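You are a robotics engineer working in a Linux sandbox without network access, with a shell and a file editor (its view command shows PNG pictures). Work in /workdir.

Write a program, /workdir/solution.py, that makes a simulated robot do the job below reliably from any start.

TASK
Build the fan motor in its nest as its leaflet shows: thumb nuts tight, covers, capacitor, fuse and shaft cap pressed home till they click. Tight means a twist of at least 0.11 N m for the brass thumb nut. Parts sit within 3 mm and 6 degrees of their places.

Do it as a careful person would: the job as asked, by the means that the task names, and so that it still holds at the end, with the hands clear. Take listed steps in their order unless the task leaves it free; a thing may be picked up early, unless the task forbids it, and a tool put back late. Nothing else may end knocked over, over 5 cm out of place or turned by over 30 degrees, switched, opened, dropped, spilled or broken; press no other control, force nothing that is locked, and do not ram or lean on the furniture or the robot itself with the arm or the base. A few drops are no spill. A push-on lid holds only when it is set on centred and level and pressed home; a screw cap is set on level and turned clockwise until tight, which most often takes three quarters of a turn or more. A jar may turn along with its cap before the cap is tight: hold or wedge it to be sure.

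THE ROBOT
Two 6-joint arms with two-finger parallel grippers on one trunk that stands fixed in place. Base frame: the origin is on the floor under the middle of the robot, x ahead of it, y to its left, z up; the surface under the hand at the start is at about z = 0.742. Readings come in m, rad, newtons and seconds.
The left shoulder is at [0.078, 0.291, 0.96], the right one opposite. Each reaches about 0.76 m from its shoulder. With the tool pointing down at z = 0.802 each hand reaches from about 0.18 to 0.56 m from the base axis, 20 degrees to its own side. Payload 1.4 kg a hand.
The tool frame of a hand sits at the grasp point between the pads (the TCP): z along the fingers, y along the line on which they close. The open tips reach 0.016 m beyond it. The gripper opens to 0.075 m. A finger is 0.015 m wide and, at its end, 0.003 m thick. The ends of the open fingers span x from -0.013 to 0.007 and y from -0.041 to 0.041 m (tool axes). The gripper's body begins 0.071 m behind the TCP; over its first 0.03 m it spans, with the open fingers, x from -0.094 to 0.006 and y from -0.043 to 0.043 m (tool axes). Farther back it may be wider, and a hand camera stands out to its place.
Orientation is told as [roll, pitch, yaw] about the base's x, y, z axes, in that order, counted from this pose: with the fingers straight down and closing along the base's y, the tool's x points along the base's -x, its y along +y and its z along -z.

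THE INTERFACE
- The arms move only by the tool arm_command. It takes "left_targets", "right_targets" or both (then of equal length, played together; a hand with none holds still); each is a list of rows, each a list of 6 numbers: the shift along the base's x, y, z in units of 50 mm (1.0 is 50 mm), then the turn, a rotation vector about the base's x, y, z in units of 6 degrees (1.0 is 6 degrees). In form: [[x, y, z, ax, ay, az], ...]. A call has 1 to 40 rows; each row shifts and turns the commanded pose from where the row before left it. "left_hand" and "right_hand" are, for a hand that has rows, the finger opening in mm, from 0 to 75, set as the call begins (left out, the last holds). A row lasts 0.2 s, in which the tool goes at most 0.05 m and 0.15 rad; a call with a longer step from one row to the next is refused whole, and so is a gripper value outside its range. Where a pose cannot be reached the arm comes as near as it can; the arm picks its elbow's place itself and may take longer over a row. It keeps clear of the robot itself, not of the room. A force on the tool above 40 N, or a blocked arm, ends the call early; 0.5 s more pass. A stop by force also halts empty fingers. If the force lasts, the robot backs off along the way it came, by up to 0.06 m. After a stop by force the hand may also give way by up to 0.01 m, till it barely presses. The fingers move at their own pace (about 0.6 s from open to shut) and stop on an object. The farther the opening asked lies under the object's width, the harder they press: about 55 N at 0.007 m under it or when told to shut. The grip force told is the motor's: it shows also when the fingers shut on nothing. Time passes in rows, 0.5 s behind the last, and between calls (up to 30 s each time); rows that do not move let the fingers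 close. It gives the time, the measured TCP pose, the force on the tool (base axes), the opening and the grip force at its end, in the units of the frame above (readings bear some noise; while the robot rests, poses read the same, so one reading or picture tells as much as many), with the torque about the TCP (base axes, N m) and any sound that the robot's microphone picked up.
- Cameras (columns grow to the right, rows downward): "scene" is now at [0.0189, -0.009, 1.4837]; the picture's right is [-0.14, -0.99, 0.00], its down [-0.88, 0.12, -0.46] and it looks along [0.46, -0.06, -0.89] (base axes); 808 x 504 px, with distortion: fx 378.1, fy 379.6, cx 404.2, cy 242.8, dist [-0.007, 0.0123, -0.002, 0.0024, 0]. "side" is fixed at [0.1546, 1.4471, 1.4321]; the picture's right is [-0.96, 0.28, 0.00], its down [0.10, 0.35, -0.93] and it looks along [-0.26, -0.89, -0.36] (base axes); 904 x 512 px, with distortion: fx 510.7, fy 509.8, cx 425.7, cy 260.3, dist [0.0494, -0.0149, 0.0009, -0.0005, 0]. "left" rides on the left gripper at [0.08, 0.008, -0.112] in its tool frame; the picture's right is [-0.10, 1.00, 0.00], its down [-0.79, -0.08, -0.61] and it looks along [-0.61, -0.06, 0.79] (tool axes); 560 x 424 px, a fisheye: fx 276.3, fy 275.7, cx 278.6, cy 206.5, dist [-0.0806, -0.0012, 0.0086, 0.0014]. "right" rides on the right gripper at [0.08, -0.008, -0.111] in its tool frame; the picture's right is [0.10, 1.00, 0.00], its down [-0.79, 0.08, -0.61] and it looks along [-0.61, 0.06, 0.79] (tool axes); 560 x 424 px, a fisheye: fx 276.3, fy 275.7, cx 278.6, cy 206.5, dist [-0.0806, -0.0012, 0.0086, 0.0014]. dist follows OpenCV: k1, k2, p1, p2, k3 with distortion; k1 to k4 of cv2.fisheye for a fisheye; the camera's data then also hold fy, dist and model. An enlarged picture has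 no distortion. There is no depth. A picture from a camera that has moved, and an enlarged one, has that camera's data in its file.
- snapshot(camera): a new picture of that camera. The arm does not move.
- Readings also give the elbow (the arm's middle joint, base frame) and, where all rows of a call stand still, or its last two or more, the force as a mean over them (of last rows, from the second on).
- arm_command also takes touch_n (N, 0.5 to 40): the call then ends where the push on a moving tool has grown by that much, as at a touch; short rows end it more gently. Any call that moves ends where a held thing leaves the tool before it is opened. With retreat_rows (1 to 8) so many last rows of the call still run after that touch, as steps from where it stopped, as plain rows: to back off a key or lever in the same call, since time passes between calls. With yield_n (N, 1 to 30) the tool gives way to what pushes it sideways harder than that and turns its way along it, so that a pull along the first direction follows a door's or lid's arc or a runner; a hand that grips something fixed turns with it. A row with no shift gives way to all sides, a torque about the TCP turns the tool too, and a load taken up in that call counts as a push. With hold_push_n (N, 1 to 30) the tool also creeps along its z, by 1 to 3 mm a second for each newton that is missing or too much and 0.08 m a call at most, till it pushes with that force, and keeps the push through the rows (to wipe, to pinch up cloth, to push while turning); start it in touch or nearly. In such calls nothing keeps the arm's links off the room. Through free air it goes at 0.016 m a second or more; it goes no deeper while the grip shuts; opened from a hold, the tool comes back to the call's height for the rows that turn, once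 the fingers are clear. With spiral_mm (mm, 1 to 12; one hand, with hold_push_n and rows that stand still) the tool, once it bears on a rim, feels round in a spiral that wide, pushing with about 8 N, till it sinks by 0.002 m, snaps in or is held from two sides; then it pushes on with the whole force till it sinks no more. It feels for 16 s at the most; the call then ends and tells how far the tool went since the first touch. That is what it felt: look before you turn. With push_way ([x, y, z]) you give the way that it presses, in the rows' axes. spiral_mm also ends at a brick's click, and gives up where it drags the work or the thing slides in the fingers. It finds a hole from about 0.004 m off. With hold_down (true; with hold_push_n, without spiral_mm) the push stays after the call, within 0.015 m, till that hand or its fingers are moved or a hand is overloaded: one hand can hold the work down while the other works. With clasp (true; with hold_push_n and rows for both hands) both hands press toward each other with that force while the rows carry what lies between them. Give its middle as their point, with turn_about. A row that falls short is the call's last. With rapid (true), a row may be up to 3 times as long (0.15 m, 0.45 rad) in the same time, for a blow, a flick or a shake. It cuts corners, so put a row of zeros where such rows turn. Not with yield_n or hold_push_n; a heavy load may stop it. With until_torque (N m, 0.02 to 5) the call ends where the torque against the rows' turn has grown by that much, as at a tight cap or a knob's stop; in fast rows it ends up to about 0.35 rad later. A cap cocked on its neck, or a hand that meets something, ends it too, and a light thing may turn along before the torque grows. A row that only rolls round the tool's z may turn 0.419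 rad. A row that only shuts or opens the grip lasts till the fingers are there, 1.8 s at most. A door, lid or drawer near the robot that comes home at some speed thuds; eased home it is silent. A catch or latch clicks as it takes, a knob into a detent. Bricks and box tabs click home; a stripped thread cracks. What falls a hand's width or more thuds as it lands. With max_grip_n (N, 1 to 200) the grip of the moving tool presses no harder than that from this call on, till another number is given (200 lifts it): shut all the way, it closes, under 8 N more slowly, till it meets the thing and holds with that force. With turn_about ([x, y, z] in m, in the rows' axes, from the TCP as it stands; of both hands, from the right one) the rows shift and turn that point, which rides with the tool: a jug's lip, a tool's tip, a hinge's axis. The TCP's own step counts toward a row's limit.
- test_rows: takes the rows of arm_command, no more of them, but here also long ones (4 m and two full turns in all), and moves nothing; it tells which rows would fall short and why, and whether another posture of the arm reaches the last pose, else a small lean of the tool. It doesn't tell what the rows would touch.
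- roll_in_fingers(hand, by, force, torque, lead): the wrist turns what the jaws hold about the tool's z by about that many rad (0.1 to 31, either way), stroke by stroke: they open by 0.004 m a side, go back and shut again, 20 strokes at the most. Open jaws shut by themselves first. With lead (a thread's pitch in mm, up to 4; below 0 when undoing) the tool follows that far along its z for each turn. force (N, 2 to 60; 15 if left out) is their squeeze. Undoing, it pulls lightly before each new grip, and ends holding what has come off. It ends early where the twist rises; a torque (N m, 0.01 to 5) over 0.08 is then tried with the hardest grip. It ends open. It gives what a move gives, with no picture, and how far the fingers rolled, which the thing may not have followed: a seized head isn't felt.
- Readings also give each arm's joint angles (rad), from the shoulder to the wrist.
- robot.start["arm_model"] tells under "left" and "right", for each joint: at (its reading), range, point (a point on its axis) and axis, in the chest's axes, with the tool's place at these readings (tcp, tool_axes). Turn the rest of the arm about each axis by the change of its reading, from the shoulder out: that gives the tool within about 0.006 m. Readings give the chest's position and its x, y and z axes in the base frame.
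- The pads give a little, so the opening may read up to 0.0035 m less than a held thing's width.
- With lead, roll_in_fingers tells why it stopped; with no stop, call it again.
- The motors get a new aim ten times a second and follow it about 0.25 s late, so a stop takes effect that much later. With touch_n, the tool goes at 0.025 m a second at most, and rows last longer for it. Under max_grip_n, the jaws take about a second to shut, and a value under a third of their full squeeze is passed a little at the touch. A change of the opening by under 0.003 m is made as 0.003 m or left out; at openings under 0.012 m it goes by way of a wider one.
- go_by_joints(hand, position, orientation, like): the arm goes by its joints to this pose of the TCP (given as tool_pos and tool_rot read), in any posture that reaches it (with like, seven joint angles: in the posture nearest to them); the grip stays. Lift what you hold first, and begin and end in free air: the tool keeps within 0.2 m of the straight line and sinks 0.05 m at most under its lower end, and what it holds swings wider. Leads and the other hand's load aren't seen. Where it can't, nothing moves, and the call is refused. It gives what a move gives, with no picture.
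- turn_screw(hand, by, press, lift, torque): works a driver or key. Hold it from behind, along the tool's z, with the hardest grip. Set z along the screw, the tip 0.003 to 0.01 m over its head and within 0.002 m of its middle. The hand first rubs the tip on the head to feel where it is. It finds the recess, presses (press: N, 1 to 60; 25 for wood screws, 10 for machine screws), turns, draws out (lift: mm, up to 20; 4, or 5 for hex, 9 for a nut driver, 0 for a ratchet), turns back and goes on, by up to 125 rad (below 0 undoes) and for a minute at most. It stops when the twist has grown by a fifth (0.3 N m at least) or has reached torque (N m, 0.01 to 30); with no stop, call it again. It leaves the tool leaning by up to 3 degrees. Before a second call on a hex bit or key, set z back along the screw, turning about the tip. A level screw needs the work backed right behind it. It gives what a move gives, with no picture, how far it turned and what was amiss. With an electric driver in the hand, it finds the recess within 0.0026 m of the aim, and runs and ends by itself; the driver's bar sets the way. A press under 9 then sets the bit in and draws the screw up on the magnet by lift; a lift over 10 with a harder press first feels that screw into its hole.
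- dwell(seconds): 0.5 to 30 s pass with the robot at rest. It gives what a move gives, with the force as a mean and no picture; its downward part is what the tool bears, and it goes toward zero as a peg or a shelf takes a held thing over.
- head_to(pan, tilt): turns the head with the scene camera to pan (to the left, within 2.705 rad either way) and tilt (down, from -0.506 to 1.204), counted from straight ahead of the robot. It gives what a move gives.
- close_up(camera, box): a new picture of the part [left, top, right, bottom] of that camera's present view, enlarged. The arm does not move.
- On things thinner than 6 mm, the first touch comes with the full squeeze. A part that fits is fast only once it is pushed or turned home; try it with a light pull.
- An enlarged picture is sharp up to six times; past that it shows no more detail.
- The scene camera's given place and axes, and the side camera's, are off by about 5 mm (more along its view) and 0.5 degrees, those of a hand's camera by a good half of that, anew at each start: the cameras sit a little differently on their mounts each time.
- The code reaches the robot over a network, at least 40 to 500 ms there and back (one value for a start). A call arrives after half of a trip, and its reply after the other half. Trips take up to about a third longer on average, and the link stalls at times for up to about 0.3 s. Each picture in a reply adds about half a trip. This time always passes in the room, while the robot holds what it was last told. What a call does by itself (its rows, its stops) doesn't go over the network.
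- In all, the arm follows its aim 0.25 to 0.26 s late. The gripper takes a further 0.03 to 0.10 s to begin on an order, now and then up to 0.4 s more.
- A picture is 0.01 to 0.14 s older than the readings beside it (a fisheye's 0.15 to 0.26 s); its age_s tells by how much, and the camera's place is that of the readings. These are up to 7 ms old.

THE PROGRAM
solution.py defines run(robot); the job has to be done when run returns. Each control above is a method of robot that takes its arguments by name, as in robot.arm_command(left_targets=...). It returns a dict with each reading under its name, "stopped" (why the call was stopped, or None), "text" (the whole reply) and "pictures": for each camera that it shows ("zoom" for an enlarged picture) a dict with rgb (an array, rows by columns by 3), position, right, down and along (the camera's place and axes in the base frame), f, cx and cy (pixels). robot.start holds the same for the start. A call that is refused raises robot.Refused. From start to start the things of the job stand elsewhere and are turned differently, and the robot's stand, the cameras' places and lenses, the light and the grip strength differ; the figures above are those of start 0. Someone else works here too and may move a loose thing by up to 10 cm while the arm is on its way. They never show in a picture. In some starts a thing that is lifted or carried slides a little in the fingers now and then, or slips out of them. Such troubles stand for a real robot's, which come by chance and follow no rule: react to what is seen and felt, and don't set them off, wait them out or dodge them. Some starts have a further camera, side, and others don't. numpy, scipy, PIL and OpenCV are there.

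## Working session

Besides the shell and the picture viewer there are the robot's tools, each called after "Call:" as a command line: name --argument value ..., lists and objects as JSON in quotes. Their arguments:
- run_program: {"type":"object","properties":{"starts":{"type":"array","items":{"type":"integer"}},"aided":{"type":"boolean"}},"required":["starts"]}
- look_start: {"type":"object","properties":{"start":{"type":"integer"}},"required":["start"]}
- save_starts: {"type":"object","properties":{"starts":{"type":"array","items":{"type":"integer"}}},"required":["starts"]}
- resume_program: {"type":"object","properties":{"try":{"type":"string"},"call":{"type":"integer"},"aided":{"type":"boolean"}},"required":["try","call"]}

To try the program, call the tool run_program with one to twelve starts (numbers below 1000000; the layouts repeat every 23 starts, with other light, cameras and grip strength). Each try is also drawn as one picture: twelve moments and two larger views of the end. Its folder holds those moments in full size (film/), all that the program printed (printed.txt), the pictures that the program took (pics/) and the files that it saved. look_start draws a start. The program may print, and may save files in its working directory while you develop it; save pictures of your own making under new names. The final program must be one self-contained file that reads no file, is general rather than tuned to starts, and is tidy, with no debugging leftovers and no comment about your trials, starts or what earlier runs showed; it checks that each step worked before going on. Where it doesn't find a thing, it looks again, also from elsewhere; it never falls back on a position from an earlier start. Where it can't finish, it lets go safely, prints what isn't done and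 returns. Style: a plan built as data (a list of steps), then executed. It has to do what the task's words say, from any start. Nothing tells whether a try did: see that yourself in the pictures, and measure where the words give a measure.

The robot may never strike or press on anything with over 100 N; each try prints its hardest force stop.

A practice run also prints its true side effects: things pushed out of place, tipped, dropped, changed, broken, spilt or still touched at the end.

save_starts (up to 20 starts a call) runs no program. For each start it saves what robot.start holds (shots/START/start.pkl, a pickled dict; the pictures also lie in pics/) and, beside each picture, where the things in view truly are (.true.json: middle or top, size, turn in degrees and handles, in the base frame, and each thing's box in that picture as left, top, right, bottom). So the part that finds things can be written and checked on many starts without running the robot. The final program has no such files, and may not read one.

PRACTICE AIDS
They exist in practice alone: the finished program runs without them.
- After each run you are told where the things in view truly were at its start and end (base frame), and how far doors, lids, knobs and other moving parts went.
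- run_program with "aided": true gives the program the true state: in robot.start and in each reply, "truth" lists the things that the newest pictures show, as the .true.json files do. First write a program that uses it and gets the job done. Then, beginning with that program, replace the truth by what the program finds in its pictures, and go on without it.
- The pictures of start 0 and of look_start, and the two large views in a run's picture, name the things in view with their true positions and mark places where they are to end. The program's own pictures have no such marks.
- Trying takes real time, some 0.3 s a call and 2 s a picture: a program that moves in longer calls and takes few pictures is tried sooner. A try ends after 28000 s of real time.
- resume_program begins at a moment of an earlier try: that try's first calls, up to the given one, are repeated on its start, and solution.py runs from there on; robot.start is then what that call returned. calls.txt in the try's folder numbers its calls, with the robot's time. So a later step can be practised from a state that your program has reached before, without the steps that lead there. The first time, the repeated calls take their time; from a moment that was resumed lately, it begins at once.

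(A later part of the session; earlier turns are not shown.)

Call:
run_program --starts '[230,231,232,233,234,235,236,237,238,239,240,241]'

```text
start 230: the program ran to its end; ended at 3091 s after 1183 calls; force stops 0; side effects: none; picture: runs/063_start230/film.png
truly, at the start (base frame, m): stator middle [0.416, 0.197, 0.763], turned 93.0 degrees; rotor middle [0.228, -0.089, 0.809], turned 179.0 degrees; front motor shield middle [0.378, -0.149, 0.756], turned -91.0 degrees; bronze bush middle [0.33, 0.227, 0.752], turned -24.0 degrees; felt ring middle [0.327, 0.165, 0.75], turned 34.0 degrees; red spacer middle [0.456, -0.113, 0.748], turned -16.0 degrees; bronze bush middle [0.535, 0.214, 0.752], turned -158.0 degrees; felt ring middle [0.258, 0.174, 0.75], turned -10.0 degrees; red spacer middle [0.49, 0.253, 0.748], turned -175.0 degrees; brass thumb nut middle [0.524, 0.01, 0.749], turned 156.0 degrees; brass thumb nut middle [0.532, -0.271, 0.749], turned -44.0 degrees; brass thumb nut middle [0.5, -0.115, 0.749], turned 82.0 degrees; brass thumb nut middle [0.311, -0.07, 0.749], turned 128.0 degrees; black bearing cover middle [0.31, 0.086, 0.754], turned -167.0 degrees; blue bearing cover middle [0.259, -0.18, 0.754], turned 12.0 degrees; black capacitor middle [0.289, 0.002, 0.751], turned 65.0 degrees
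truly, at the end (base frame, m): stator middle [0.439, 0.016, 0.801], turned 90.0 degrees; rotor middle [0.44, 0.016, 0.824], turned -152.0 degrees; front motor shield middle [0.439, 0.017, 0.824], turned -90.0 degrees; bronze bush middle [0.439, 0.016, 0.839], turned -25.0 degrees; felt ring middle [0.439, 0.016, 0.763], turned -11.0 degrees; red spacer middle [0.439, 0.016, 0.784], turned 1.0 degrees; bronze bush middle [0.44, 0.016, 0.765], turned 171.0 degrees; felt ring middle [0.439, 0.017, 0.837], turned -37.0 degrees; red spacer middle [0.44, 0.017, 0.817], turned 139.0 degrees; brass thumb nut middle [0.471, -0.015, 0.836], turned 54.0 degrees; brass thumb nut middle [0.408, -0.015, 0.836], turned -90.0 degrees; brass thumb nut middle [0.472, 0.048, 0.836], turned 79.0 degrees; brass thumb nut middle [0.409, 0.048, 0.836], turned 100.0 degrees; black bearing cover middle [0.44, 0.016, 0.768], turned 147.0 degrees; blue bearing cover middle [0.439, 0.017, 0.841], turned 57.0 degrees; black capacitor middle [0.44, -0.05, 0.77], turned -90.0 degrees
Trouble: the fingers did not close on the fuse
The fuse has clicked home.
The capacitor has clicked home.
The black cover has clicked home.
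A thumb nut is tight at 0.18 N m.
A thumb nut is tight at 0.25 N m.
A thumb nut is tight at 0.21 N m.
A thumb nut is tight at 0.15 N m.
The blue cover has clicked home.
The shaft cap has clicked home.

start 231: the program ran to its end; ended at 2804 s after 1040 calls; force stops 0; side effects: none; picture: runs/063_start231/film.png
truly, at the start (base frame, m): stator middle [0.46, -0.099, 0.763], turned -90.0 degrees; rotor middle [0.549, -0.159, 0.809], turned 102.0 degrees; front motor shield middle [0.439, -0.493, 0.756], turned -91.0 degrees; bronze bush middle [0.639, -0.151, 0.752], turned -9.0 degrees; felt ring middle [0.353, -0.089, 0.75], turned 30.0 degrees; red spacer middle [0.408, -0.177, 0.748], turned 99.0 degrees; bronze bush middle [0.363, -0.144, 0.752], turned 163.0 degrees; felt ring middle [0.309, -0.17, 0.75], turned 104.0 degrees; red spacer middle [0.333, -0.331, 0.748], turned 177.0 degrees; brass thumb nut middle [0.302, -0.062, 0.749], turned -168.0 degrees; brass thumb nut middle [0.401, -0.326, 0.749], turned 125.0 degrees; brass thumb nut middle [0.287, -0.279, 0.749], turned 118.0 degrees; brass thumb nut middle [0.633, -0.482, 0.749], turned -5.0 degrees; black bearing cover middle [0.366, -0.256, 0.754], turned -30.0 degrees; blue bearing cover middle [0.584, -0.386, 0.754], turned -119.0 degrees; black capacitor middle [0.322, -0.446, 0.751], turned 88.0 degrees
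truly, at the end (base frame, m): stator middle [0.489, -0.284, 0.801], turned 180.0 degrees; rotor middle [0.49, -0.285, 0.824], turned 87.0 degrees; front motor shield middle [0.491, -0.285, 0.824], turned -90.0 degrees; bronze bush middle [0.49, -0.285, 0.839], turned 21.0 degrees; felt ring middle [0.49, -0.285, 0.837], turned -11.0 degrees; red spacer middle [0.489, -0.284, 0.784], turned 115.0 degrees; bronze bush middle [0.49, -0.284, 0.765], turned 177.0 degrees; felt ring middle [0.49, -0.284, 0.763], turned 71.0 degrees; red spacer middle [0.49, -0.284, 0.817], turned -168.0 degrees; brass thumb nut middle [0.458, -0.316, 0.836], turned 89.0 degrees; brass thumb nut middle [0.521, -0.316, 0.836], turned 82.0 degrees; brass thumb nut middle [0.522, -0.253, 0.836], turned 35.0 degrees; brass thumb nut middle [0.459, -0.253, 0.836], turned 0.0 degrees; black bearing cover middle [0.49, -0.284, 0.768], turned -30.0 degrees; blue bearing cover middle [0.491, -0.285, 0.841], turned -118.0 degrees; black capacitor middle [0.489, -0.35, 0.77], turned 90.0 degrees
Trouble: the fuse is not where it was
The fuse has clicked home.
The capacitor has clicked home.
The black cover has clicked home.
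A thumb nut is tight at 0.22 N m.
A thumb nut is tight at 0.21 N m.
A thumb nut is tight at 0.20 N m.
A thumb nut is tight at 0.19 N m.
The blue cover has clicked home.
The shaft cap has clicked home.

start 232: the program ran to its end; ended at 3630 s after 1622 calls; force stops 0; side effects: none; picture: runs/063_start232/film.png
truly, at the start (base frame, m): stator middle [0.425, 0.133, 0.763], turned -100.0 degrees; rotor middle [0.674, -0.06, 0.809], turned -100.0 degrees; front motor shield middle [0.643, -0.232, 0.756], turned 15.0 degrees; bronze bush middle [0.278, -0.043, 0.752], turned -5.0 degrees; felt ring middle [0.549, 0.079, 0.75], turned 139.0 degrees; red spacer middle [0.296, 0.035, 0.748], turned 85.0 degrees; bronze bush middle [0.456, -0.079, 0.752], turned 23.0 degrees; felt ring middle [0.372, 0.018, 0.75], turned 121.0 degrees; red spacer middle [0.416, -0.061, 0.748], turned -86.0 degrees; brass thumb nut middle [0.587, -0.134, 0.749], turned 159.0 degrees; brass thumb nut middle [0.533, -0.161, 0.749], turned 165.0 degrees; brass thumb nut middle [0.621, 0.012, 0.749], turned -139.0 degrees; brass thumb nut middle [0.559, -0.197, 0.749], turned 137.0 degrees; black bearing cover middle [0.359, -0.077, 0.754], turned -48.0 degrees; blue bearing cover middle [0.464, -0.137, 0.754], turned 134.0 degrees; black capacitor middle [0.504, -0.244, 0.751], turned 13.0 degrees
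truly, at the end (base frame, m): stator middle [0.512, -0.032, 0.801], turned -135.0 degrees; rotor middle [0.511, -0.032, 0.824], turned -101.0 degrees; front motor shield middle [0.512, -0.032, 0.824], turned 45.0 degrees; bronze bush middle [0.511, -0.032, 0.839], turned -80.0 degrees; felt ring middle [0.512, -0.032, 0.763], turned -155.0 degrees; red spacer middle [0.511, -0.032, 0.817], turned 24.0 degrees; bronze bush middle [0.511, -0.032, 0.765], turned -53.0 degrees; felt ring middle [0.512, -0.033, 0.837], turned 103.0 degrees; red spacer middle [0.511, -0.032, 0.784], turned -104.0 degrees; brass thumb nut middle [0.512, 0.013, 0.836], turned 128.0 degrees; brass thumb nut middle [0.467, -0.032, 0.836], turned 128.0 degrees; brass thumb nut middle [0.556, -0.032, 0.836], turned 163.0 degrees; brass thumb nut middle [0.512, -0.076, 0.836], turned 107.0 degrees; black bearing cover middle [0.512, -0.032, 0.768], turned -127.0 degrees; blue bearing cover middle [0.512, -0.032, 0.841], turned 148.0 degrees; black capacitor middle [0.558, -0.078, 0.77], turned -45.0 degrees
Trouble: something is in the way where the fuse was to be set down
The fuse has clicked home.
The capacitor has clicked home.
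The black cover has clicked home.
Trouble: the fingers did not close on the shaft cap
Trouble: the fingers did not close on the shaft cap
Trouble: stopped in row 10 (right hand): the held thing left the tool; the commanded pose is now the measured one
A thumb nut is tight at 0.17 N m.
A thumb nut is tight at 0.15 N m.
A thumb nut is tight at 0.17 N m.
A thumb nut is tight at 0.18 N m.
The blue cover has clicked home.
Trouble: stopped in row 11 (right hand): the held thing left the tool; the commanded pose is now the measured one
The shaft cap has clicked home.

start 233: the program ran to its end; ended at 2929 s after 1169 calls; force stops 0; side effects: none; picture: runs/063_start233/film.png
truly, at the start (base frame, m): stator middle [0.432, 0.137, 0.763], turned -84.0 degrees; rotor middle [0.608, -0.015, 0.809], turned -177.0 degrees; front motor shield middle [0.414, -0.22, 0.756], turned -89.0 degrees; bronze bush middle [0.462, -0.15, 0.752], turned -112.0 degrees; felt ring middle [0.524, 0.123, 0.75], turned 88.0 degrees; red spacer middle [0.287, -0.162, 0.748], turned -127.0 degrees; bronze bush middle [0.617, 0.148, 0.752], turned -107.0 degrees; felt ring middle [0.316, 0.067, 0.75], turned 142.0 degrees; red spacer middle [0.62, 0.1, 0.748], turned 92.0 degrees; brass thumb nut middle [0.484, -0.286, 0.749], turned -50.0 degrees; brass thumb nut middle [0.571, -0.147, 0.749], turned 25.0 degrees; brass thumb nut middle [0.63, -0.151, 0.749], turned -51.0 degrees; brass thumb nut middle [0.398, -0.029, 0.749], turned 22.0 degrees; black bearing cover middle [0.333, -0.005, 0.754], turned -45.0 degrees; blue bearing cover middle [0.281, -0.3, 0.754], turned 118.0 degrees; black capacitor middle [0.295, -0.224, 0.751], turned 93.0 degrees
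truly, at the end (base frame, m): stator middle [0.49, -0.033, 0.801], turned -90.0 degrees; rotor middle [0.49, -0.033, 0.824], turned 168.0 degrees; front motor shield middle [0.491, -0.033, 0.824], turned -90.0 degrees; bronze bush middle [0.49, -0.034, 0.765], turned -82.0 degrees; felt ring middle [0.49, -0.034, 0.763], turned 134.0 degrees; red spacer middle [0.49, -0.034, 0.817], turned -157.0 degrees; bronze bush middle [0.491, -0.033, 0.839], turned -138.0 degrees; felt ring middle [0.491, -0.034, 0.837], turned 111.0 degrees; red spacer middle [0.49, -0.034, 0.784], turned 57.0 degrees; brass thumb nut middle [0.458, -0.065, 0.836], turned -40.0 degrees; brass thumb nut middle [0.522, -0.003, 0.836], turned 12.0 degrees; brass thumb nut middle [0.459, -0.002, 0.836], turned -66.0 degrees; brass thumb nut middle [0.521, -0.066, 0.836], turned 15.0 degrees; black bearing cover middle [0.49, -0.034, 0.768], turned -31.0 degrees; blue bearing cover middle [0.491, -0.033, 0.841], turned 87.0 degrees; black capacitor middle [0.49, -0.1, 0.77], turned -91.0 degrees
The fuse has clicked home.
The capacitor has clicked home.
The black cover has clicked home.
Trouble: stopped in row 6 (right hand): the held thing left the tool; the commanded pose is now the measured one
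A thumb nut is tight at 0.24 N m.
A thumb nut is tight at 0.20 N m.
A thumb nut is tight at 0.16 N m.
A thumb nut is tight at 0.17 N m.
The blue cover has clicked home.
The shaft cap has clicked home.

start 234: the program ran to its end; ended at 2683 s after 1105 calls; force stops 0; side effects: none; picture: runs/063_start234/film.png
truly, at the start (base frame, m): stator middle [0.46, -0.099, 0.763], turned -90.0 degrees; rotor middle [0.334, -0.63, 0.765], turned 152.0 degrees; front motor shield middle [0.449, -0.467, 0.756], turned 170.0 degrees; bronze bush middle [0.321, -0.239, 0.752], turned 117.0 degrees; felt ring middle [0.615, -0.283, 0.75], turned 70.0 degrees; red spacer middle [0.372, -0.259, 0.748], turned -75.0 degrees; bronze bush middle [0.655, -0.222, 0.752], turned 100.0 degrees; felt ring middle [0.578, -0.346, 0.75], turned 113.0 degrees; red spacer middle [0.31, -0.194, 0.748], turned -63.0 degrees; brass thumb nut middle [0.32, -0.076, 0.749], turned 109.0 degrees; brass thumb nut middle [0.361, -0.376, 0.749], turned 115.0 degrees; brass thumb nut middle [0.374, -0.319, 0.749], turned 29.0 degrees; brass thumb nut middle [0.534, -0.541, 0.749], turned 155.0 degrees; black bearing cover middle [0.637, -0.156, 0.754], turned 81.0 degrees; blue bearing cover middle [0.38, -0.193, 0.754], turned -174.0 degrees; black capacitor middle [0.324, -0.327, 0.751], turned -94.0 degrees
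truly, at the end (base frame, m): stator middle [0.489, -0.284, 0.801], turned -91.0 degrees; rotor middle [0.49, -0.284, 0.824], turned -97.0 degrees; front motor shield middle [0.491, -0.284, 0.824], turned 180.0 degrees; bronze bush middle [0.49, -0.284, 0.765], turned 116.0 degrees; felt ring middle [0.491, -0.284, 0.837], turned 19.0 degrees; red spacer middle [0.49, -0.284, 0.784], turned -91.0 degrees; bronze bush middle [0.49, -0.284, 0.839], turned 115.0 degrees; felt ring middle [0.49, -0.284, 0.763], turned 173.0 degrees; red spacer middle [0.491, -0.284, 0.817], turned -138.0 degrees; brass thumb nut middle [0.458, -0.315, 0.836], turned -21.0 degrees; brass thumb nut middle [0.522, -0.253, 0.836], turned 109.0 degrees; brass thumb nut middle [0.521, -0.316, 0.836], turned 62.0 degrees; brass thumb nut middle [0.459, -0.252, 0.836], turned -171.0 degrees; black bearing cover middle [0.49, -0.284, 0.768], turned 168.0 degrees; blue bearing cover middle [0.491, -0.284, 0.841], turned 171.0 degrees; black capacitor middle [0.49, -0.35, 0.77], turned 90.0 degrees
The fuse has clicked home.
The capacitor has clicked home.
The black cover has clicked home.
Trouble: the fingers did not close on the shaft cap
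Trouble: the fingers did not close on the shaft cap
A thumb nut is tight at 0.25 N m.
A thumb nut is tight at 0.27 N m.
A thumb nut is tight at 0.24 N m.
A thumb nut is tight at 0.26 N m.
The blue cover has clicked home.
The shaft cap has clicked home.

start 235: the program ran to its end; ended at 2513 s after 1028 calls; force stops 0; side effects: none; picture: runs/063_start235/film.png
truly, at the start (base frame, m): stator middle [0.464, -0.129, 0.763], turned 150.0 degrees; rotor middle [0.473, -0.407, 0.809], turned -87.0 degrees; front motor shield middle [0.37, -0.5, 0.756], turned 88.0 degrees; bronze bush middle [0.244, -0.211, 0.752], turned 135.0 degrees; felt ring middle [0.215, -0.105, 0.75], turned -11.0 degrees; red spacer middle [0.472, -0.291, 0.748], turned -45.0 degrees; bronze bush middle [0.185, -0.378, 0.752], turned 108.0 degrees; felt ring middle [0.343, -0.082, 0.75], turned 122.0 degrees; red spacer middle [0.188, -0.228, 0.748], turned -141.0 degrees; brass thumb nut middle [0.265, -0.44, 0.749], turned 103.0 degrees; brass thumb nut middle [0.219, -0.157, 0.749], turned -162.0 degrees; brass thumb nut middle [0.33, -0.431, 0.749], turned 33.0 degrees; brass thumb nut middle [0.22, -0.421, 0.749], turned -81.0 degrees; black bearing cover middle [0.294, -0.199, 0.754], turned -83.0 degrees; blue bearing cover middle [0.242, -0.306, 0.754], turned 90.0 degrees; black capacitor middle [0.294, -0.379, 0.751], turned -66.0 degrees
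truly, at the end (base frame, m): stator middle [0.389, -0.284, 0.801], turned 180.0 degrees; rotor middle [0.39, -0.284, 0.824], turned -73.0 degrees; front motor shield middle [0.39, -0.285, 0.824], turned 90.0 degrees; bronze bush middle [0.39, -0.284, 0.765], turned 104.0 degrees; felt ring middle [0.39, -0.284, 0.837], turned 52.0 degrees; red spacer middle [0.39, -0.284, 0.784], turned 13.0 degrees; bronze bush middle [0.39, -0.285, 0.839], turned -133.0 degrees; felt ring middle [0.39, -0.284, 0.763], turned 166.0 degrees; red spacer middle [0.39, -0.284, 0.817], turned 116.0 degrees; brass thumb nut middle [0.422, -0.253, 0.836], turned 162.0 degrees; brass thumb nut middle [0.359, -0.252, 0.836], turned -109.0 degrees; brass thumb nut middle [0.421, -0.316, 0.836], turned 29.0 degrees; brass thumb nut middle [0.358, -0.315, 0.836], turned 146.0 degrees; black bearing cover middle [0.39, -0.284, 0.768], turned -65.0 degrees; blue bearing cover middle [0.39, -0.285, 0.841], turned 14.0 degrees; black capacitor middle [0.39, -0.35, 0.77], turned 90.0 degrees
The fuse has clicked home.
The capacitor has clicked home.
The black cover has clicked home.
A thumb nut is tight at 0.27 N m.
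A thumb nut is tight at 0.26 N m.
A thumb nut is tight at 0.25 N m.
A thumb nut is tight at 0.27 N m.
The blue cover has clicked home.
The shaft cap has clicked home.

start 236: the program ran to its end; ended at 689 s after 270 calls; force stops 0; side effects: mo base tipped; picture: runs/063_start236/film.png
truly, at the start (base frame, m): stator middle [0.352, 0.282, 0.763], turned -47.0 degrees; rotor middle [0.648, 0.073, 0.764], turned -134.0 degrees; front motor shield middle [0.563, -0.113, 0.756], turned 144.0 degrees; bronze bush middle [0.281, 0.112, 0.752], turned 156.0 degrees; felt ring middle [0.314, 0.181, 0.75], turned 121.0 degrees; red spacer middle [0.304, 0.029, 0.748], turned 77.0 degrees; bronze bush middle [0.245, 0.089, 0.752], turned 72.0 degrees; felt ring middle [0.333, -0.052, 0.75], turned 29.0 degrees; red spacer middle [0.543, 0.015, 0.748], turned 14.0 degrees; brass thumb nut middle [0.249, 0.151, 0.749], turned -76.0 degrees; brass thumb nut middle [0.489, -0.227, 0.749], turned 14.0 degrees; brass thumb nut middle [0.593, 0.133, 0.749], turned -39.0 degrees; brass thumb nut middle [0.456, -0.164, 0.749], turned 147.0 degrees; black bearing cover middle [0.411, -0.109, 0.754], turned 120.0 degrees; blue bearing cover middle [0.485, -0.04, 0.754], turned 151.0 degrees; black capacitor middle [0.391, -0.013, 0.751], turned 23.0 degrees
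truly, at the end (base frame, m): stator middle [0.38, 0.324, 0.763], turned -47.0 degrees; rotor middle [0.648, 0.073, 0.764], turned -134.0 degrees; front motor shield middle [0.563, -0.113, 0.756], turned 144.0 degrees; bronze bush middle [0.281, 0.112, 0.752], turned 156.0 degrees; felt ring middle [0.314, 0.181, 0.75], turned 121.0 degrees; red spacer middle [0.304, 0.029, 0.748], turned 77.0 degrees; bronze bush middle [0.245, 0.089, 0.752], turned 72.0 degrees; felt ring middle [0.333, -0.052, 0.75], turned 29.0 degrees; red spacer middle [0.543, 0.015, 0.748], turned 14.0 degrees; brass thumb nut middle [0.249, 0.151, 0.749], turned -76.0 degrees; brass thumb nut middle [0.489, -0.227, 0.749], turned 14.0 degrees; brass thumb nut middle [0.593, 0.133, 0.749], turned -39.0 degrees; brass thumb nut middle [0.456, -0.164, 0.749], turned 147.0 degrees; black bearing cover middle [0.411, -0.109, 0.754], turned 120.0 degrees; blue bearing cover middle [0.485, -0.04, 0.754], turned 151.0 degrees; black capacitor middle [0.391, -0.013, 0.751], turned 23.0 degrees
Trouble: the fingers do not get down to the fuse
Trouble: the hand's camera does not find the nest
Trouble: the hand's camera does not find the nest
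Trouble: the hand's camera does not find the nest
Trouble: the hand's camera does not find the nest
Trouble: the hand's camera does not find the nest
Trouble: the hand's camera does not find the nest
Not done: set the fuse in; press the fuse home; set the capacitor in; press the capacitor home; set the bush in; press the bush home; set the felt ring in; press the felt ring home; set the black cover in; press the black cover home; set the spacer in; press the spacer home; gather the parts behind the nest; set the stator in; set the rotor in; set the spacer in; set the shield in; set the nut in; screw the thumb nut tight; set the nut in; screw the thumb nut tight; set the nut in; screw the thumb nut tight; set the nut in; screw the thumb nut tight; set the bush in; press the bush home; set the felt ring in; press the felt ring home; set the blue cover in; press the blue cover home; set the shaft cap in; press the shaft cap home; put the stand back

start 237: the program ran to its end; ended at 3689 s after 1518 calls; force stops 0; side effects: none; picture: runs/063_start237/film.png
truly, at the start (base frame, m): stator middle [0.343, 0.156, 0.763], turned 149.0 degrees; rotor middle [0.674, 0.143, 0.764], turned 30.0 degrees; front motor shield middle [0.649, -0.065, 0.756], turned -77.0 degrees; bronze bush middle [0.537, 0.288, 0.752], turned -88.0 degrees; felt ring middle [0.275, 0.101, 0.75], turned -54.0 degrees; red spacer middle [0.443, 0.004, 0.748], turned -47.0 degrees; bronze bush middle [0.528, 0.208, 0.752], turned -28.0 degrees; felt ring middle [0.449, 0.18, 0.75], turned -55.0 degrees; red spacer middle [0.688, 0.079, 0.748], turned -126.0 degrees; brass thumb nut middle [0.638, 0.115, 0.749], turned 13.0 degrees; brass thumb nut middle [0.405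, -0.061, 0.749], turned 16.0 degrees; brass thumb nut middle [0.445, -0.093, 0.749], turned -52.0 degrees; brass thumb nut middle [0.548, -0.149, 0.749], turned -31.0 degrees; black bearing cover middle [0.375, 0.017, 0.754], turned 105.0 degrees; blue bearing cover middle [0.501, -0.041, 0.754], turned -30.0 degrees; black capacitor middle [0.622, -0.169, 0.751], turned -122.0 degrees
truly, at the end (base frame, m): stator middle [0.547, 0.074, 0.801], turned 135.0 degrees; rotor middle [0.547, 0.075, 0.824], turned -49.0 degrees; front motor shield middle [0.547, 0.075, 0.824], turned -46.0 degrees; bronze bush middle [0.547, 0.075, 0.839], turned -88.0 degrees; felt ring middle [0.547, 0.075, 0.837], turned -7.0 degrees; bronze bush middle [0.547, 0.075, 0.765], turned -13.0 degrees; felt ring middle [0.548, 0.074, 0.763], turned -2.0 degrees; red spacer middle [0.547, 0.075, 0.817], turned -81.0 degrees; brass thumb nut middle [0.503, 0.075, 0.836], turned -57.0 degrees; brass thumb nut middle [0.548, 0.119, 0.836], turned 9.0 degrees; brass thumb nut middle [0.592, 0.074, 0.836], turned -40.0 degrees; brass thumb nut middle [0.547, 0.03, 0.836], turned -51.0 degrees; black bearing cover middle [0.547, 0.075, 0.768], turned -43.0 degrees; blue bearing cover middle [0.547, 0.075, 0.841], turned -32.0 degrees; black capacitor middle [0.594, 0.028, 0.77], turned -45.0 degrees; white thermal fuse middle [0.501, 0.122, 0.767], turned 135.0 degrees
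The fuse has clicked home.
The capacitor has clicked home.
The black cover has clicked home.
Trouble: stopped in row 14 (right hand): the held thing left the tool; the commanded pose is now the measured one
Trouble: the rotor does not go down
Trouble: the rotor is not where it was
Trouble: no grasp brings the rotor to its place
A thumb nut is tight at 0.16 N m.
A thumb nut is tight at 0.23 N m.
A thumb nut is tight at 0.21 N m.
A thumb nut is tight at 0.15 N m.
The blue cover has clicked home.
The shaft cap has clicked home.

start 238: the program ran to its end; ended at 3281 s after 1287 calls; force stops 0; side effects: none; picture: runs/063_start238/film.png
truly, at the start (base frame, m): stator middle [0.544, 0.118, 0.763], turned -114.0 degrees; rotor middle [0.611, -0.261, 0.809], turned -133.0 degrees; front motor shield middle [0.472, -0.286, 0.756], turned -108.0 degrees; bronze bush middle [0.483, 0.028, 0.752], turned 119.0 degrees; felt ring middle [0.35, 0.1, 0.75], turned 65.0 degrees; red spacer middle [0.652, 0.048, 0.748], turned 165.0 degrees; bronze bush middle [0.453, -0.067, 0.752], turned 0.0 degrees; felt ring middle [0.381, -0.299, 0.75], turned 59.0 degrees; red spacer middle [0.438, 0.09, 0.748], turned 52.0 degrees; brass thumb nut middle [0.362, -0.195, 0.749], turned 79.0 degrees; brass thumb nut middle [0.442, 0.027, 0.749], turned 154.0 degrees; brass thumb nut middle [0.565, -0.34, 0.749], turned 22.0 degrees; brass thumb nut middle [0.354, -0.096, 0.749], turned -120.0 degrees; black bearing cover middle [0.404, -0.043, 0.754], turned 84.0 degrees; blue bearing cover middle [0.427, -0.136, 0.754], turned -158.0 degrees; black capacitor middle [0.644, -0.173, 0.751], turned 63.0 degrees
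truly, at the end (base frame, m): stator middle [0.54, -0.084, 0.801], turned -91.0 degrees; rotor middle [0.54, -0.084, 0.824], turned -104.0 degrees; front motor shield middle [0.541, -0.083, 0.824], turned -90.0 degrees; bronze bush middle [0.54, -0.084, 0.839], turned 149.0 degrees; felt ring middle [0.54, -0.084, 0.763], turned 49.0 degrees; red spacer middle [0.54, -0.084, 0.784], turned 129.0 degrees; bronze bush middle [0.54, -0.084, 0.765], turned 30.0 degrees; felt ring middle [0.541, -0.083, 0.837], turned 94.0 degrees; red spacer middle [0.54, -0.084, 0.817], turned 38.0 degrees; brass thumb nut middle [0.509, -0.052, 0.836], turned 68.0 degrees; brass thumb nut middle [0.571, -0.116, 0.836], turned 104.0 degrees; brass thumb nut middle [0.508, -0.115, 0.836], turned 39.0 degrees; brass thumb nut middle [0.572, -0.053, 0.836], turned -152.0 degrees; black bearing cover middle [0.54, -0.084, 0.768], turned 84.0 degrees; blue bearing cover middle [0.541, -0.083, 0.841], turned -158.0 degrees; black capacitor middle [0.54, -0.15, 0.77], turned -91.0 degrees
Trouble: something is in the way where the fuse was to be set down
Trouble: something is in the way where the fuse was to be set down
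Trouble: something is in the way where the fuse was to be set down
The fuse has clicked home.
The capacitor has clicked home.
The black cover has clicked home.
A thumb nut is tight at 0.14 N m.
A thumb nut is tight at 0.16 N m.
A thumb nut is tight at 0.15 N m.
A thumb nut is tight at 0.17 N m.
The blue cover has clicked home.
The shaft cap has clicked home.

start 239: the program ran to its end; ended at 2962 s after 1194 calls; force stops 0; side effects: none; picture: runs/063_start239/film.png
truly, at the start (base frame, m): stator middle [0.366, 0.235, 0.763], turned 24.0 degrees; rotor middle [0.708, -0.008, 0.809], turned 77.0 degrees; front motor shield middle [0.496, -0.106, 0.756], turned 145.0 degrees; bronze bush middle [0.274, 0.031, 0.752], turned -172.0 degrees; felt ring middle [0.303, 0.087, 0.75], turned -76.0 degrees; red spacer middle [0.253, 0.171, 0.748], turned 132.0 degrees; bronze bush middle [0.225, 0.139, 0.752], turned 165.0 degrees; felt ring middle [0.55, 0.172, 0.75], turned 27.0 degrees; red spacer middle [0.41, -0.061, 0.748], turned 177.0 degrees; brass thumb nut middle [0.589, 0.075, 0.749], turned -138.0 degrees; brass thumb nut middle [0.69, -0.053, 0.749], turned 71.0 degrees; brass thumb nut middle [0.594, -0.155, 0.749], turned 66.0 degrees; brass thumb nut middle [0.456, -0.206, 0.749], turned -157.0 degrees; black bearing cover middle [0.317, -0.028, 0.754], turned -153.0 degrees; blue bearing cover middle [0.361, 0.038, 0.754], turned 25.0 degrees; black capacitor middle [0.444, 0.003, 0.751], turned 38.0 degrees
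truly, at the end (base frame, m): stator middle [0.476, 0.075, 0.801], turned -45.0 degrees; rotor middle [0.476, 0.075, 0.824], turned 92.0 degrees; front motor shield middle [0.477, 0.075, 0.824], turned 135.0 degrees; bronze bush middle [0.476, 0.075, 0.765], turned -98.0 degrees; felt ring middle [0.477, 0.075, 0.837], turned -49.0 degrees; red spacer middle [0.477, 0.076, 0.817], turned 102.0 degrees; bronze bush middle [0.476, 0.075, 0.839], turned -105.0 degrees; felt ring middle [0.477, 0.075, 0.763], turned 12.0 degrees; red spacer middle [0.476, 0.074, 0.784], turned -140.0 degrees; brass thumb nut middle [0.521, 0.074, 0.836], turned -168.0 degrees; brass thumb nut middle [0.476, 0.03, 0.836], turned 129.0 degrees; brass thumb nut middle [0.432, 0.075, 0.836], turned 61.0 degrees; brass thumb nut middle [0.477, 0.119, 0.836], turned -179.0 degrees; black bearing cover middle [0.477, 0.075, 0.768], turned -76.0 degrees; blue bearing cover middle [0.477, 0.075, 0.841], turned 40.0 degrees; black capacitor middle [0.523, 0.028, 0.77], turned -46.0 degrees
The fuse has clicked home.
The capacitor has clicked home.
The black cover has clicked home.
A thumb nut is tight at 0.25 N m.
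Trouble: stopped in row 10 (right hand): the held thing left the tool; the commanded pose is now the measured one
Trouble: stopped in row 6 (left hand): the held thing left the tool; the commanded pose is now the measured one
A thumb nut is tight at 0.24 N m.
A thumb nut is tight at 0.18 N m.
A thumb nut is tight at 0.23 N m.
The blue cover has clicked home.
The shaft cap has clicked home.

start 240: the program ran to its end; ended at 3657 s after 1347 calls; force stops 0; side effects: none; picture: runs/063_start240/film.png
truly, at the start (base frame, m): stator middle [0.358, 0.04, 0.763], turned -136.0 degrees; rotor middle [0.636, -0.033, 0.809], turned -45.0 degrees; front motor shield middle [0.592, -0.238, 0.756], turned 131.0 degrees; bronze bush middle [0.258, 0.015, 0.752], turned -34.0 degrees; felt ring middle [0.419, -0.169, 0.75], turned 172.0 degrees; red spacer middle [0.529, 0.084, 0.748], turned 102.0 degrees; bronze bush middle [0.443, 0.229, 0.752], turned 42.0 degrees; felt ring middle [0.308, -0.049, 0.75], turned 89.0 degrees; red spacer middle [0.436, -0.072, 0.748], turned -130.0 degrees; brass thumb nut middle [0.496, -0.29, 0.749], turned 75.0 degrees; brass thumb nut middle [0.519, -0.181, 0.749], turned -43.0 degrees; brass thumb nut middle [0.643, -0.158, 0.749], turned -153.0 degrees; brass thumb nut middle [0.609, 0.057, 0.749], turned -102.0 degrees; black bearing cover middle [0.476, -0.224, 0.754], turned 47.0 degrees; blue bearing cover middle [0.478, 0.122, 0.754], turned 143.0 degrees; black capacitor middle [0.367, -0.112, 0.751], turned -135.0 degrees
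truly, at the end (base frame, m): stator middle [0.512, -0.032, 0.801], turned -135.0 degrees; rotor middle [0.512, -0.032, 0.824], turned -60.0 degrees; front motor shield middle [0.513, -0.032, 0.824], turned 135.0 degrees; bronze bush middle [0.512, -0.032, 0.766], turned -108.0 degrees; felt ring middle [0.513, -0.032, 0.763], turned 146.0 degrees; red spacer middle [0.511, -0.032, 0.817], turned 117.0 degrees; bronze bush middle [0.512, -0.032, 0.839], turned 12.0 degrees; felt ring middle [0.512, -0.032, 0.837], turned 59.0 degrees; brass thumb nut middle [0.512, -0.076, 0.836], turned 52.0 degrees; brass thumb nut middle [0.512, 0.013, 0.836], turned -31.0 degrees; brass thumb nut middle [0.467, -0.031, 0.836], turned -175.0 degrees; brass thumb nut middle [0.557, -0.032, 0.836], turned -101.0 degrees; black bearing cover middle [0.512, -0.032, 0.768], turned 4.0 degrees; blue bearing cover middle [0.513, -0.032, 0.841], turned 129.0 degrees; black capacitor middle [0.558, -0.078, 0.77], turned 135.0 degrees; white thermal fuse middle [0.466, 0.015, 0.767], turned 136.0 degrees
The fuse has clicked home.
The capacitor has clicked home.
The black cover has clicked home.
A thumb nut is tight at 0.16 N m.
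A thumb nut is tight at 0.22 N m.
A thumb nut is tight at 0.29 N m.
A thumb nut is tight at 0.23 N m.
The blue cover has clicked home.
The shaft cap has clicked home.

start 241: the program ran to its end; ended at 2964 s after 1157 calls; force stops 0; side effects: none; picture: runs/063_start241/film.png
truly, at the start (base frame, m): stator middle [0.46, 0.251, 0.763], turned -90.0 degrees; rotor middle [0.53, -0.242, 0.764], turned 166.0 degrees; front motor shield middle [0.455, -0.127, 0.756], turned -83.0 degrees; bronze bush middle [0.628, 0.172, 0.752], turned -173.0 degrees; felt ring middle [0.329, 0.1, 0.75], turned -54.0 degrees; red spacer middle [0.381, 0.271, 0.748], turned -122.0 degrees; bronze bush middle [0.326, -0.084, 0.752], turned 142.0 degrees; felt ring middle [0.329, 0.194, 0.75], turned 92.0 degrees; red spacer middle [0.34, 0.034, 0.748], turned 138.0 degrees; brass thumb nut middle [0.377, -0.157, 0.749], turned -131.0 degrees; brass thumb nut middle [0.416, 0.033, 0.749], turned 175.0 degrees; brass thumb nut middle [0.486, -0.053, 0.749], turned -30.0 degrees; brass thumb nut middle [0.501, -0.224, 0.749], turned 32.0 degrees; black bearing cover middle [0.392, 0.167, 0.754], turned 14.0 degrees; blue bearing cover middle [0.623, 0.01, 0.754], turned 157.0 degrees; black capacitor middle [0.334, -0.033, 0.751], turned -21.0 degrees
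truly, at the end (base frame, m): stator middle [0.49, 0.065, 0.801], turned -91.0 degrees; rotor middle [0.49, 0.066, 0.824], turned -88.0 degrees; front motor shield middle [0.49, 0.066, 0.824], turned -91.0 degrees; bronze bush middle [0.489, 0.066, 0.765], turned 156.0 degrees; felt ring middle [0.49, 0.065, 0.763], turned -128.0 degrees; red spacer middle [0.489, 0.065, 0.817], turned -121.0 degrees; bronze bush middle [0.49, 0.066, 0.839], turned -173.0 degrees; felt ring middle [0.49, 0.066, 0.837], turned 96.0 degrees; red spacer middle [0.49, 0.066, 0.784], turned 145.0 degrees; brass thumb nut middle [0.458, 0.097, 0.836], turned -134.0 degrees; brass thumb nut middle [0.521, 0.034, 0.836], turned 152.0 degrees; brass thumb nut middle [0.521, 0.097, 0.836], turned -65.0 degrees; brass thumb nut middle [0.458, 0.034, 0.836], turned 23.0 degrees; black bearing cover middle [0.49, 0.066, 0.768], turned -35.0 degrees; blue bearing cover middle [0.49, 0.066, 0.841], turned 173.0 degrees; black capacitor middle [0.489, 0.0, 0.77], turned -89.0 degrees
The fuse has clicked home.
Trouble: the capacitor has moved in the fingers
The capacitor has clicked home.
The black cover has clicked home.
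A thumb nut is tight at 0.18 N m.
A thumb nut is tight at 0.18 N m.
A thumb nut is tight at 0.24 N m.
A thumb nut is tight at 0.23 N m.
The blue cover has clicked home.
The shaft cap has clicked home.
```

```bash
cd /workdir; cp solution.py dev/final_063.py; ls runs/063_start236 runs/063_start236/film; ls runs/063_start236/pics | grep png | tr '\n' ' '; cut -c1-170 runs/063_start236/calls.txt | sed -n 1,140p
```

```text
runs/063_start236:
calls.txt
film
film.png
pics
printed.txt
solution.py

runs/063_start236/film:
00_0s.png
01_41s.png
02_77s.png
03_124s.png
04_151s.png
05_225s.png
06_268s.png
07_339s.png
08_397s.png
09_470s.png
10_590s.png
11_689s.png
000_left.png 000_right.png 000_scene.png 000_side.png 004_zoom.png 005_zoom.png 006_zoom.png 007_zoom.png 010_zoom.png 014_zoom.png 018_zoom.png 022_zoom.png 024_zoom.png 031_zoom.png 035_zoom.png 039_zoom.png 044_zoom.png 046_zoom.png 056_zoom.png 061_zoom.png 072_zoom.png 075_zoom.png 077_zoom.png 086_zoom.png 091_zoom.png 100_zoom.png 102_zoom.png 106_zoom.png 111_zoom.png 127_zoom.png 128_zoom.png 129_zoom.png 130_zoom.png 135_zoom.png 137_zoom.png 139_zoom.png 147_zoom.png 151_zoom.png 152_zoom.png 156_zoom.png 163_zoom.png 164_zoom.png 165_zoom.png 166_zoom.png 169_zoom.png 175_zoom.png 178_zoom.png 179_zoom.png 184_zoom.png 190_zoom.png 191_zoom.png 192_zoom.png 193_zoom.png 197_zoom.png 204_zoom.png 207_zoom.png 208_zoom.png 213_zoom.png 219_zoom.png 220_zoom.png 221_zoom.png 222_zoom.png 226_zoom.png 232_zoom.png 235_zoom.png 236_zoom.png 241_zoom.png 247_zoom.png 248_zoom.png 249_zoom.png 250_zoom.png 253_zoom.png 260_zoom.png 263_zoom.png 264_zoom.png 268_zoom.png 275_zoom.png 276_zoom.png 277_zoom.png 278_zoom.png 281_zoom.png 289_zoom.png 292_zoom.png 293_zoom.png 297_zoom.png 303_zoom.png 304_zoom.png 305_zoom.png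 306_zoom.png 1 2.6 s arm_command
2 6.0 s arm_command
3 6.1 s close_up
4 6.3 s close_up
5 6.5 s close_up
6 6.6 s close_up
7 32.5 s arm_command
8 32.6 s close_up
9 33.5 s go_by_joints
10 41.2 s arm_command
11 41.3 s close_up
12 42.5 s go_by_joints
13 48.3 s arm_command
14 48.4 s close_up
15 49.7 s go_by_joints
16 57.7 s arm_command
17 57.9 s close_up
18 62.0 s arm_command
19 62.1 s close_up
20 67.3 s arm_command
21 68.1 s go_by_joints
22 76.8 s arm_command
23 77.6 s arm_command
24 77.7 s close_up
25 78.9 s go_by_joints
26 84.7 s arm_command
27 84.8 s close_up
28 86.0 s go_by_joints
29 94.1 s arm_command
30 94.2 s close_up
31 124.1 s go_by_joints
32 132.0 s arm_command
33 132.1 s close_up
34 136.4 s arm_command
35 136.5 s close_up
36 140.2 s arm_command
37 141.2 s arm_command
38 142.2 s arm_command
39 143.2 s arm_command
40 144.9 s arm_command
41 146.1 s arm_command
42 150.8 s arm_command
43 150.9 s close_up
44 152.9 s go_by_joints
45 161.7 s arm_command
46 162.5 s arm_command
47 162.8 s close_up
48 169.2 s arm_command
49 170.3 s arm_command
50 171.5 s arm_command
51 174.1 s arm_command
52 209.5 s arm_command
53 210.3 s go_by_joints
54 219.1 s arm_command
55 220.1 s arm_command
56 220.2 s close_up
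57 224.8 s arm_command
58 224.9 s close_up
59 229.2 s arm_command
60 229.3 s close_up
61 230.9 s arm_command
62 231.9 s arm_command
63 233.5 s arm_command
64 234.6 s arm_command
65 235.6 s arm_command
66 236.8 s arm_command
67 241.4 s arm_command
68 241.6 s close_up
69 244.1 s go_by_joints
70 253.2 s arm_command
71 256.6 s arm_command
72 256.7 s close_up
73 263.0 s arm_command
74 264.0 s arm_command
75 265.2 s arm_command
76 267.9 s arm_command
77 268.7 s go_by_joints
78 273.5 s arm_command
79 274.3 s arm_command
80 274.4 s close_up
81 277.0 s arm_command
82 277.1 s close_up
83 278.4 s arm_command
84 282.3 s arm_command
85 282.4 s close_up
86 283.8 s arm_command
87 287.4 s arm_command
88 288.3 s arm_command
89 293.3 s arm_command
90 293.4 s close_up
91 295.8 s arm_command
92 299.4 s arm_command
93 300.4 s arm_command
94 301.2 s arm_command
95 303.1 s arm_command
96 305.8 s arm_command
97 306.8 s arm_command
98 308.2 s arm_command
99 309.1 s arm_command
100 309.9 s arm_command
101 313.9 s arm_command
102 315.0 s arm_command
103 317.0 s arm_command
104 317.1 s close_up
105 317.3 s close_up
106 317.5 s close_up
107 317.7 s close_up
108 339.1 s go_by_joints
109 347.7 s arm_command
110 349.1 s arm_command
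111 349.3 s close_up
112 353.5 s arm_command
113 353.6 s close_up
114 356.9 s arm_command
115 357.0 s close_up
116 358.5 s arm_command
117 359.6 s arm_command
118 361.2 s arm_command
119 362.2 s arm_command
120 363.4 s arm_command
121 368.0 s arm_command
122 368.1 s close_up
123 369.3 s go_by_joints
124 376.7 s arm_command
125 376.8 s close_up
126 377.3 s close_up
127 378.9 s arm_command
128 379.8 s go_by_joints
129 386.6 s arm_command
130 386.7 s close_up
131 391.9 s arm_command
132 392.9 s arm_command
133 394.2 s arm_command
134 396.8 s arm_command
135 402.7 s arm_command
136 402.8 s close_up
137 403.1 s close_up
138 403.3 s close_up
139 403.5 s close_up
140 406.9 s go_by_joints
```

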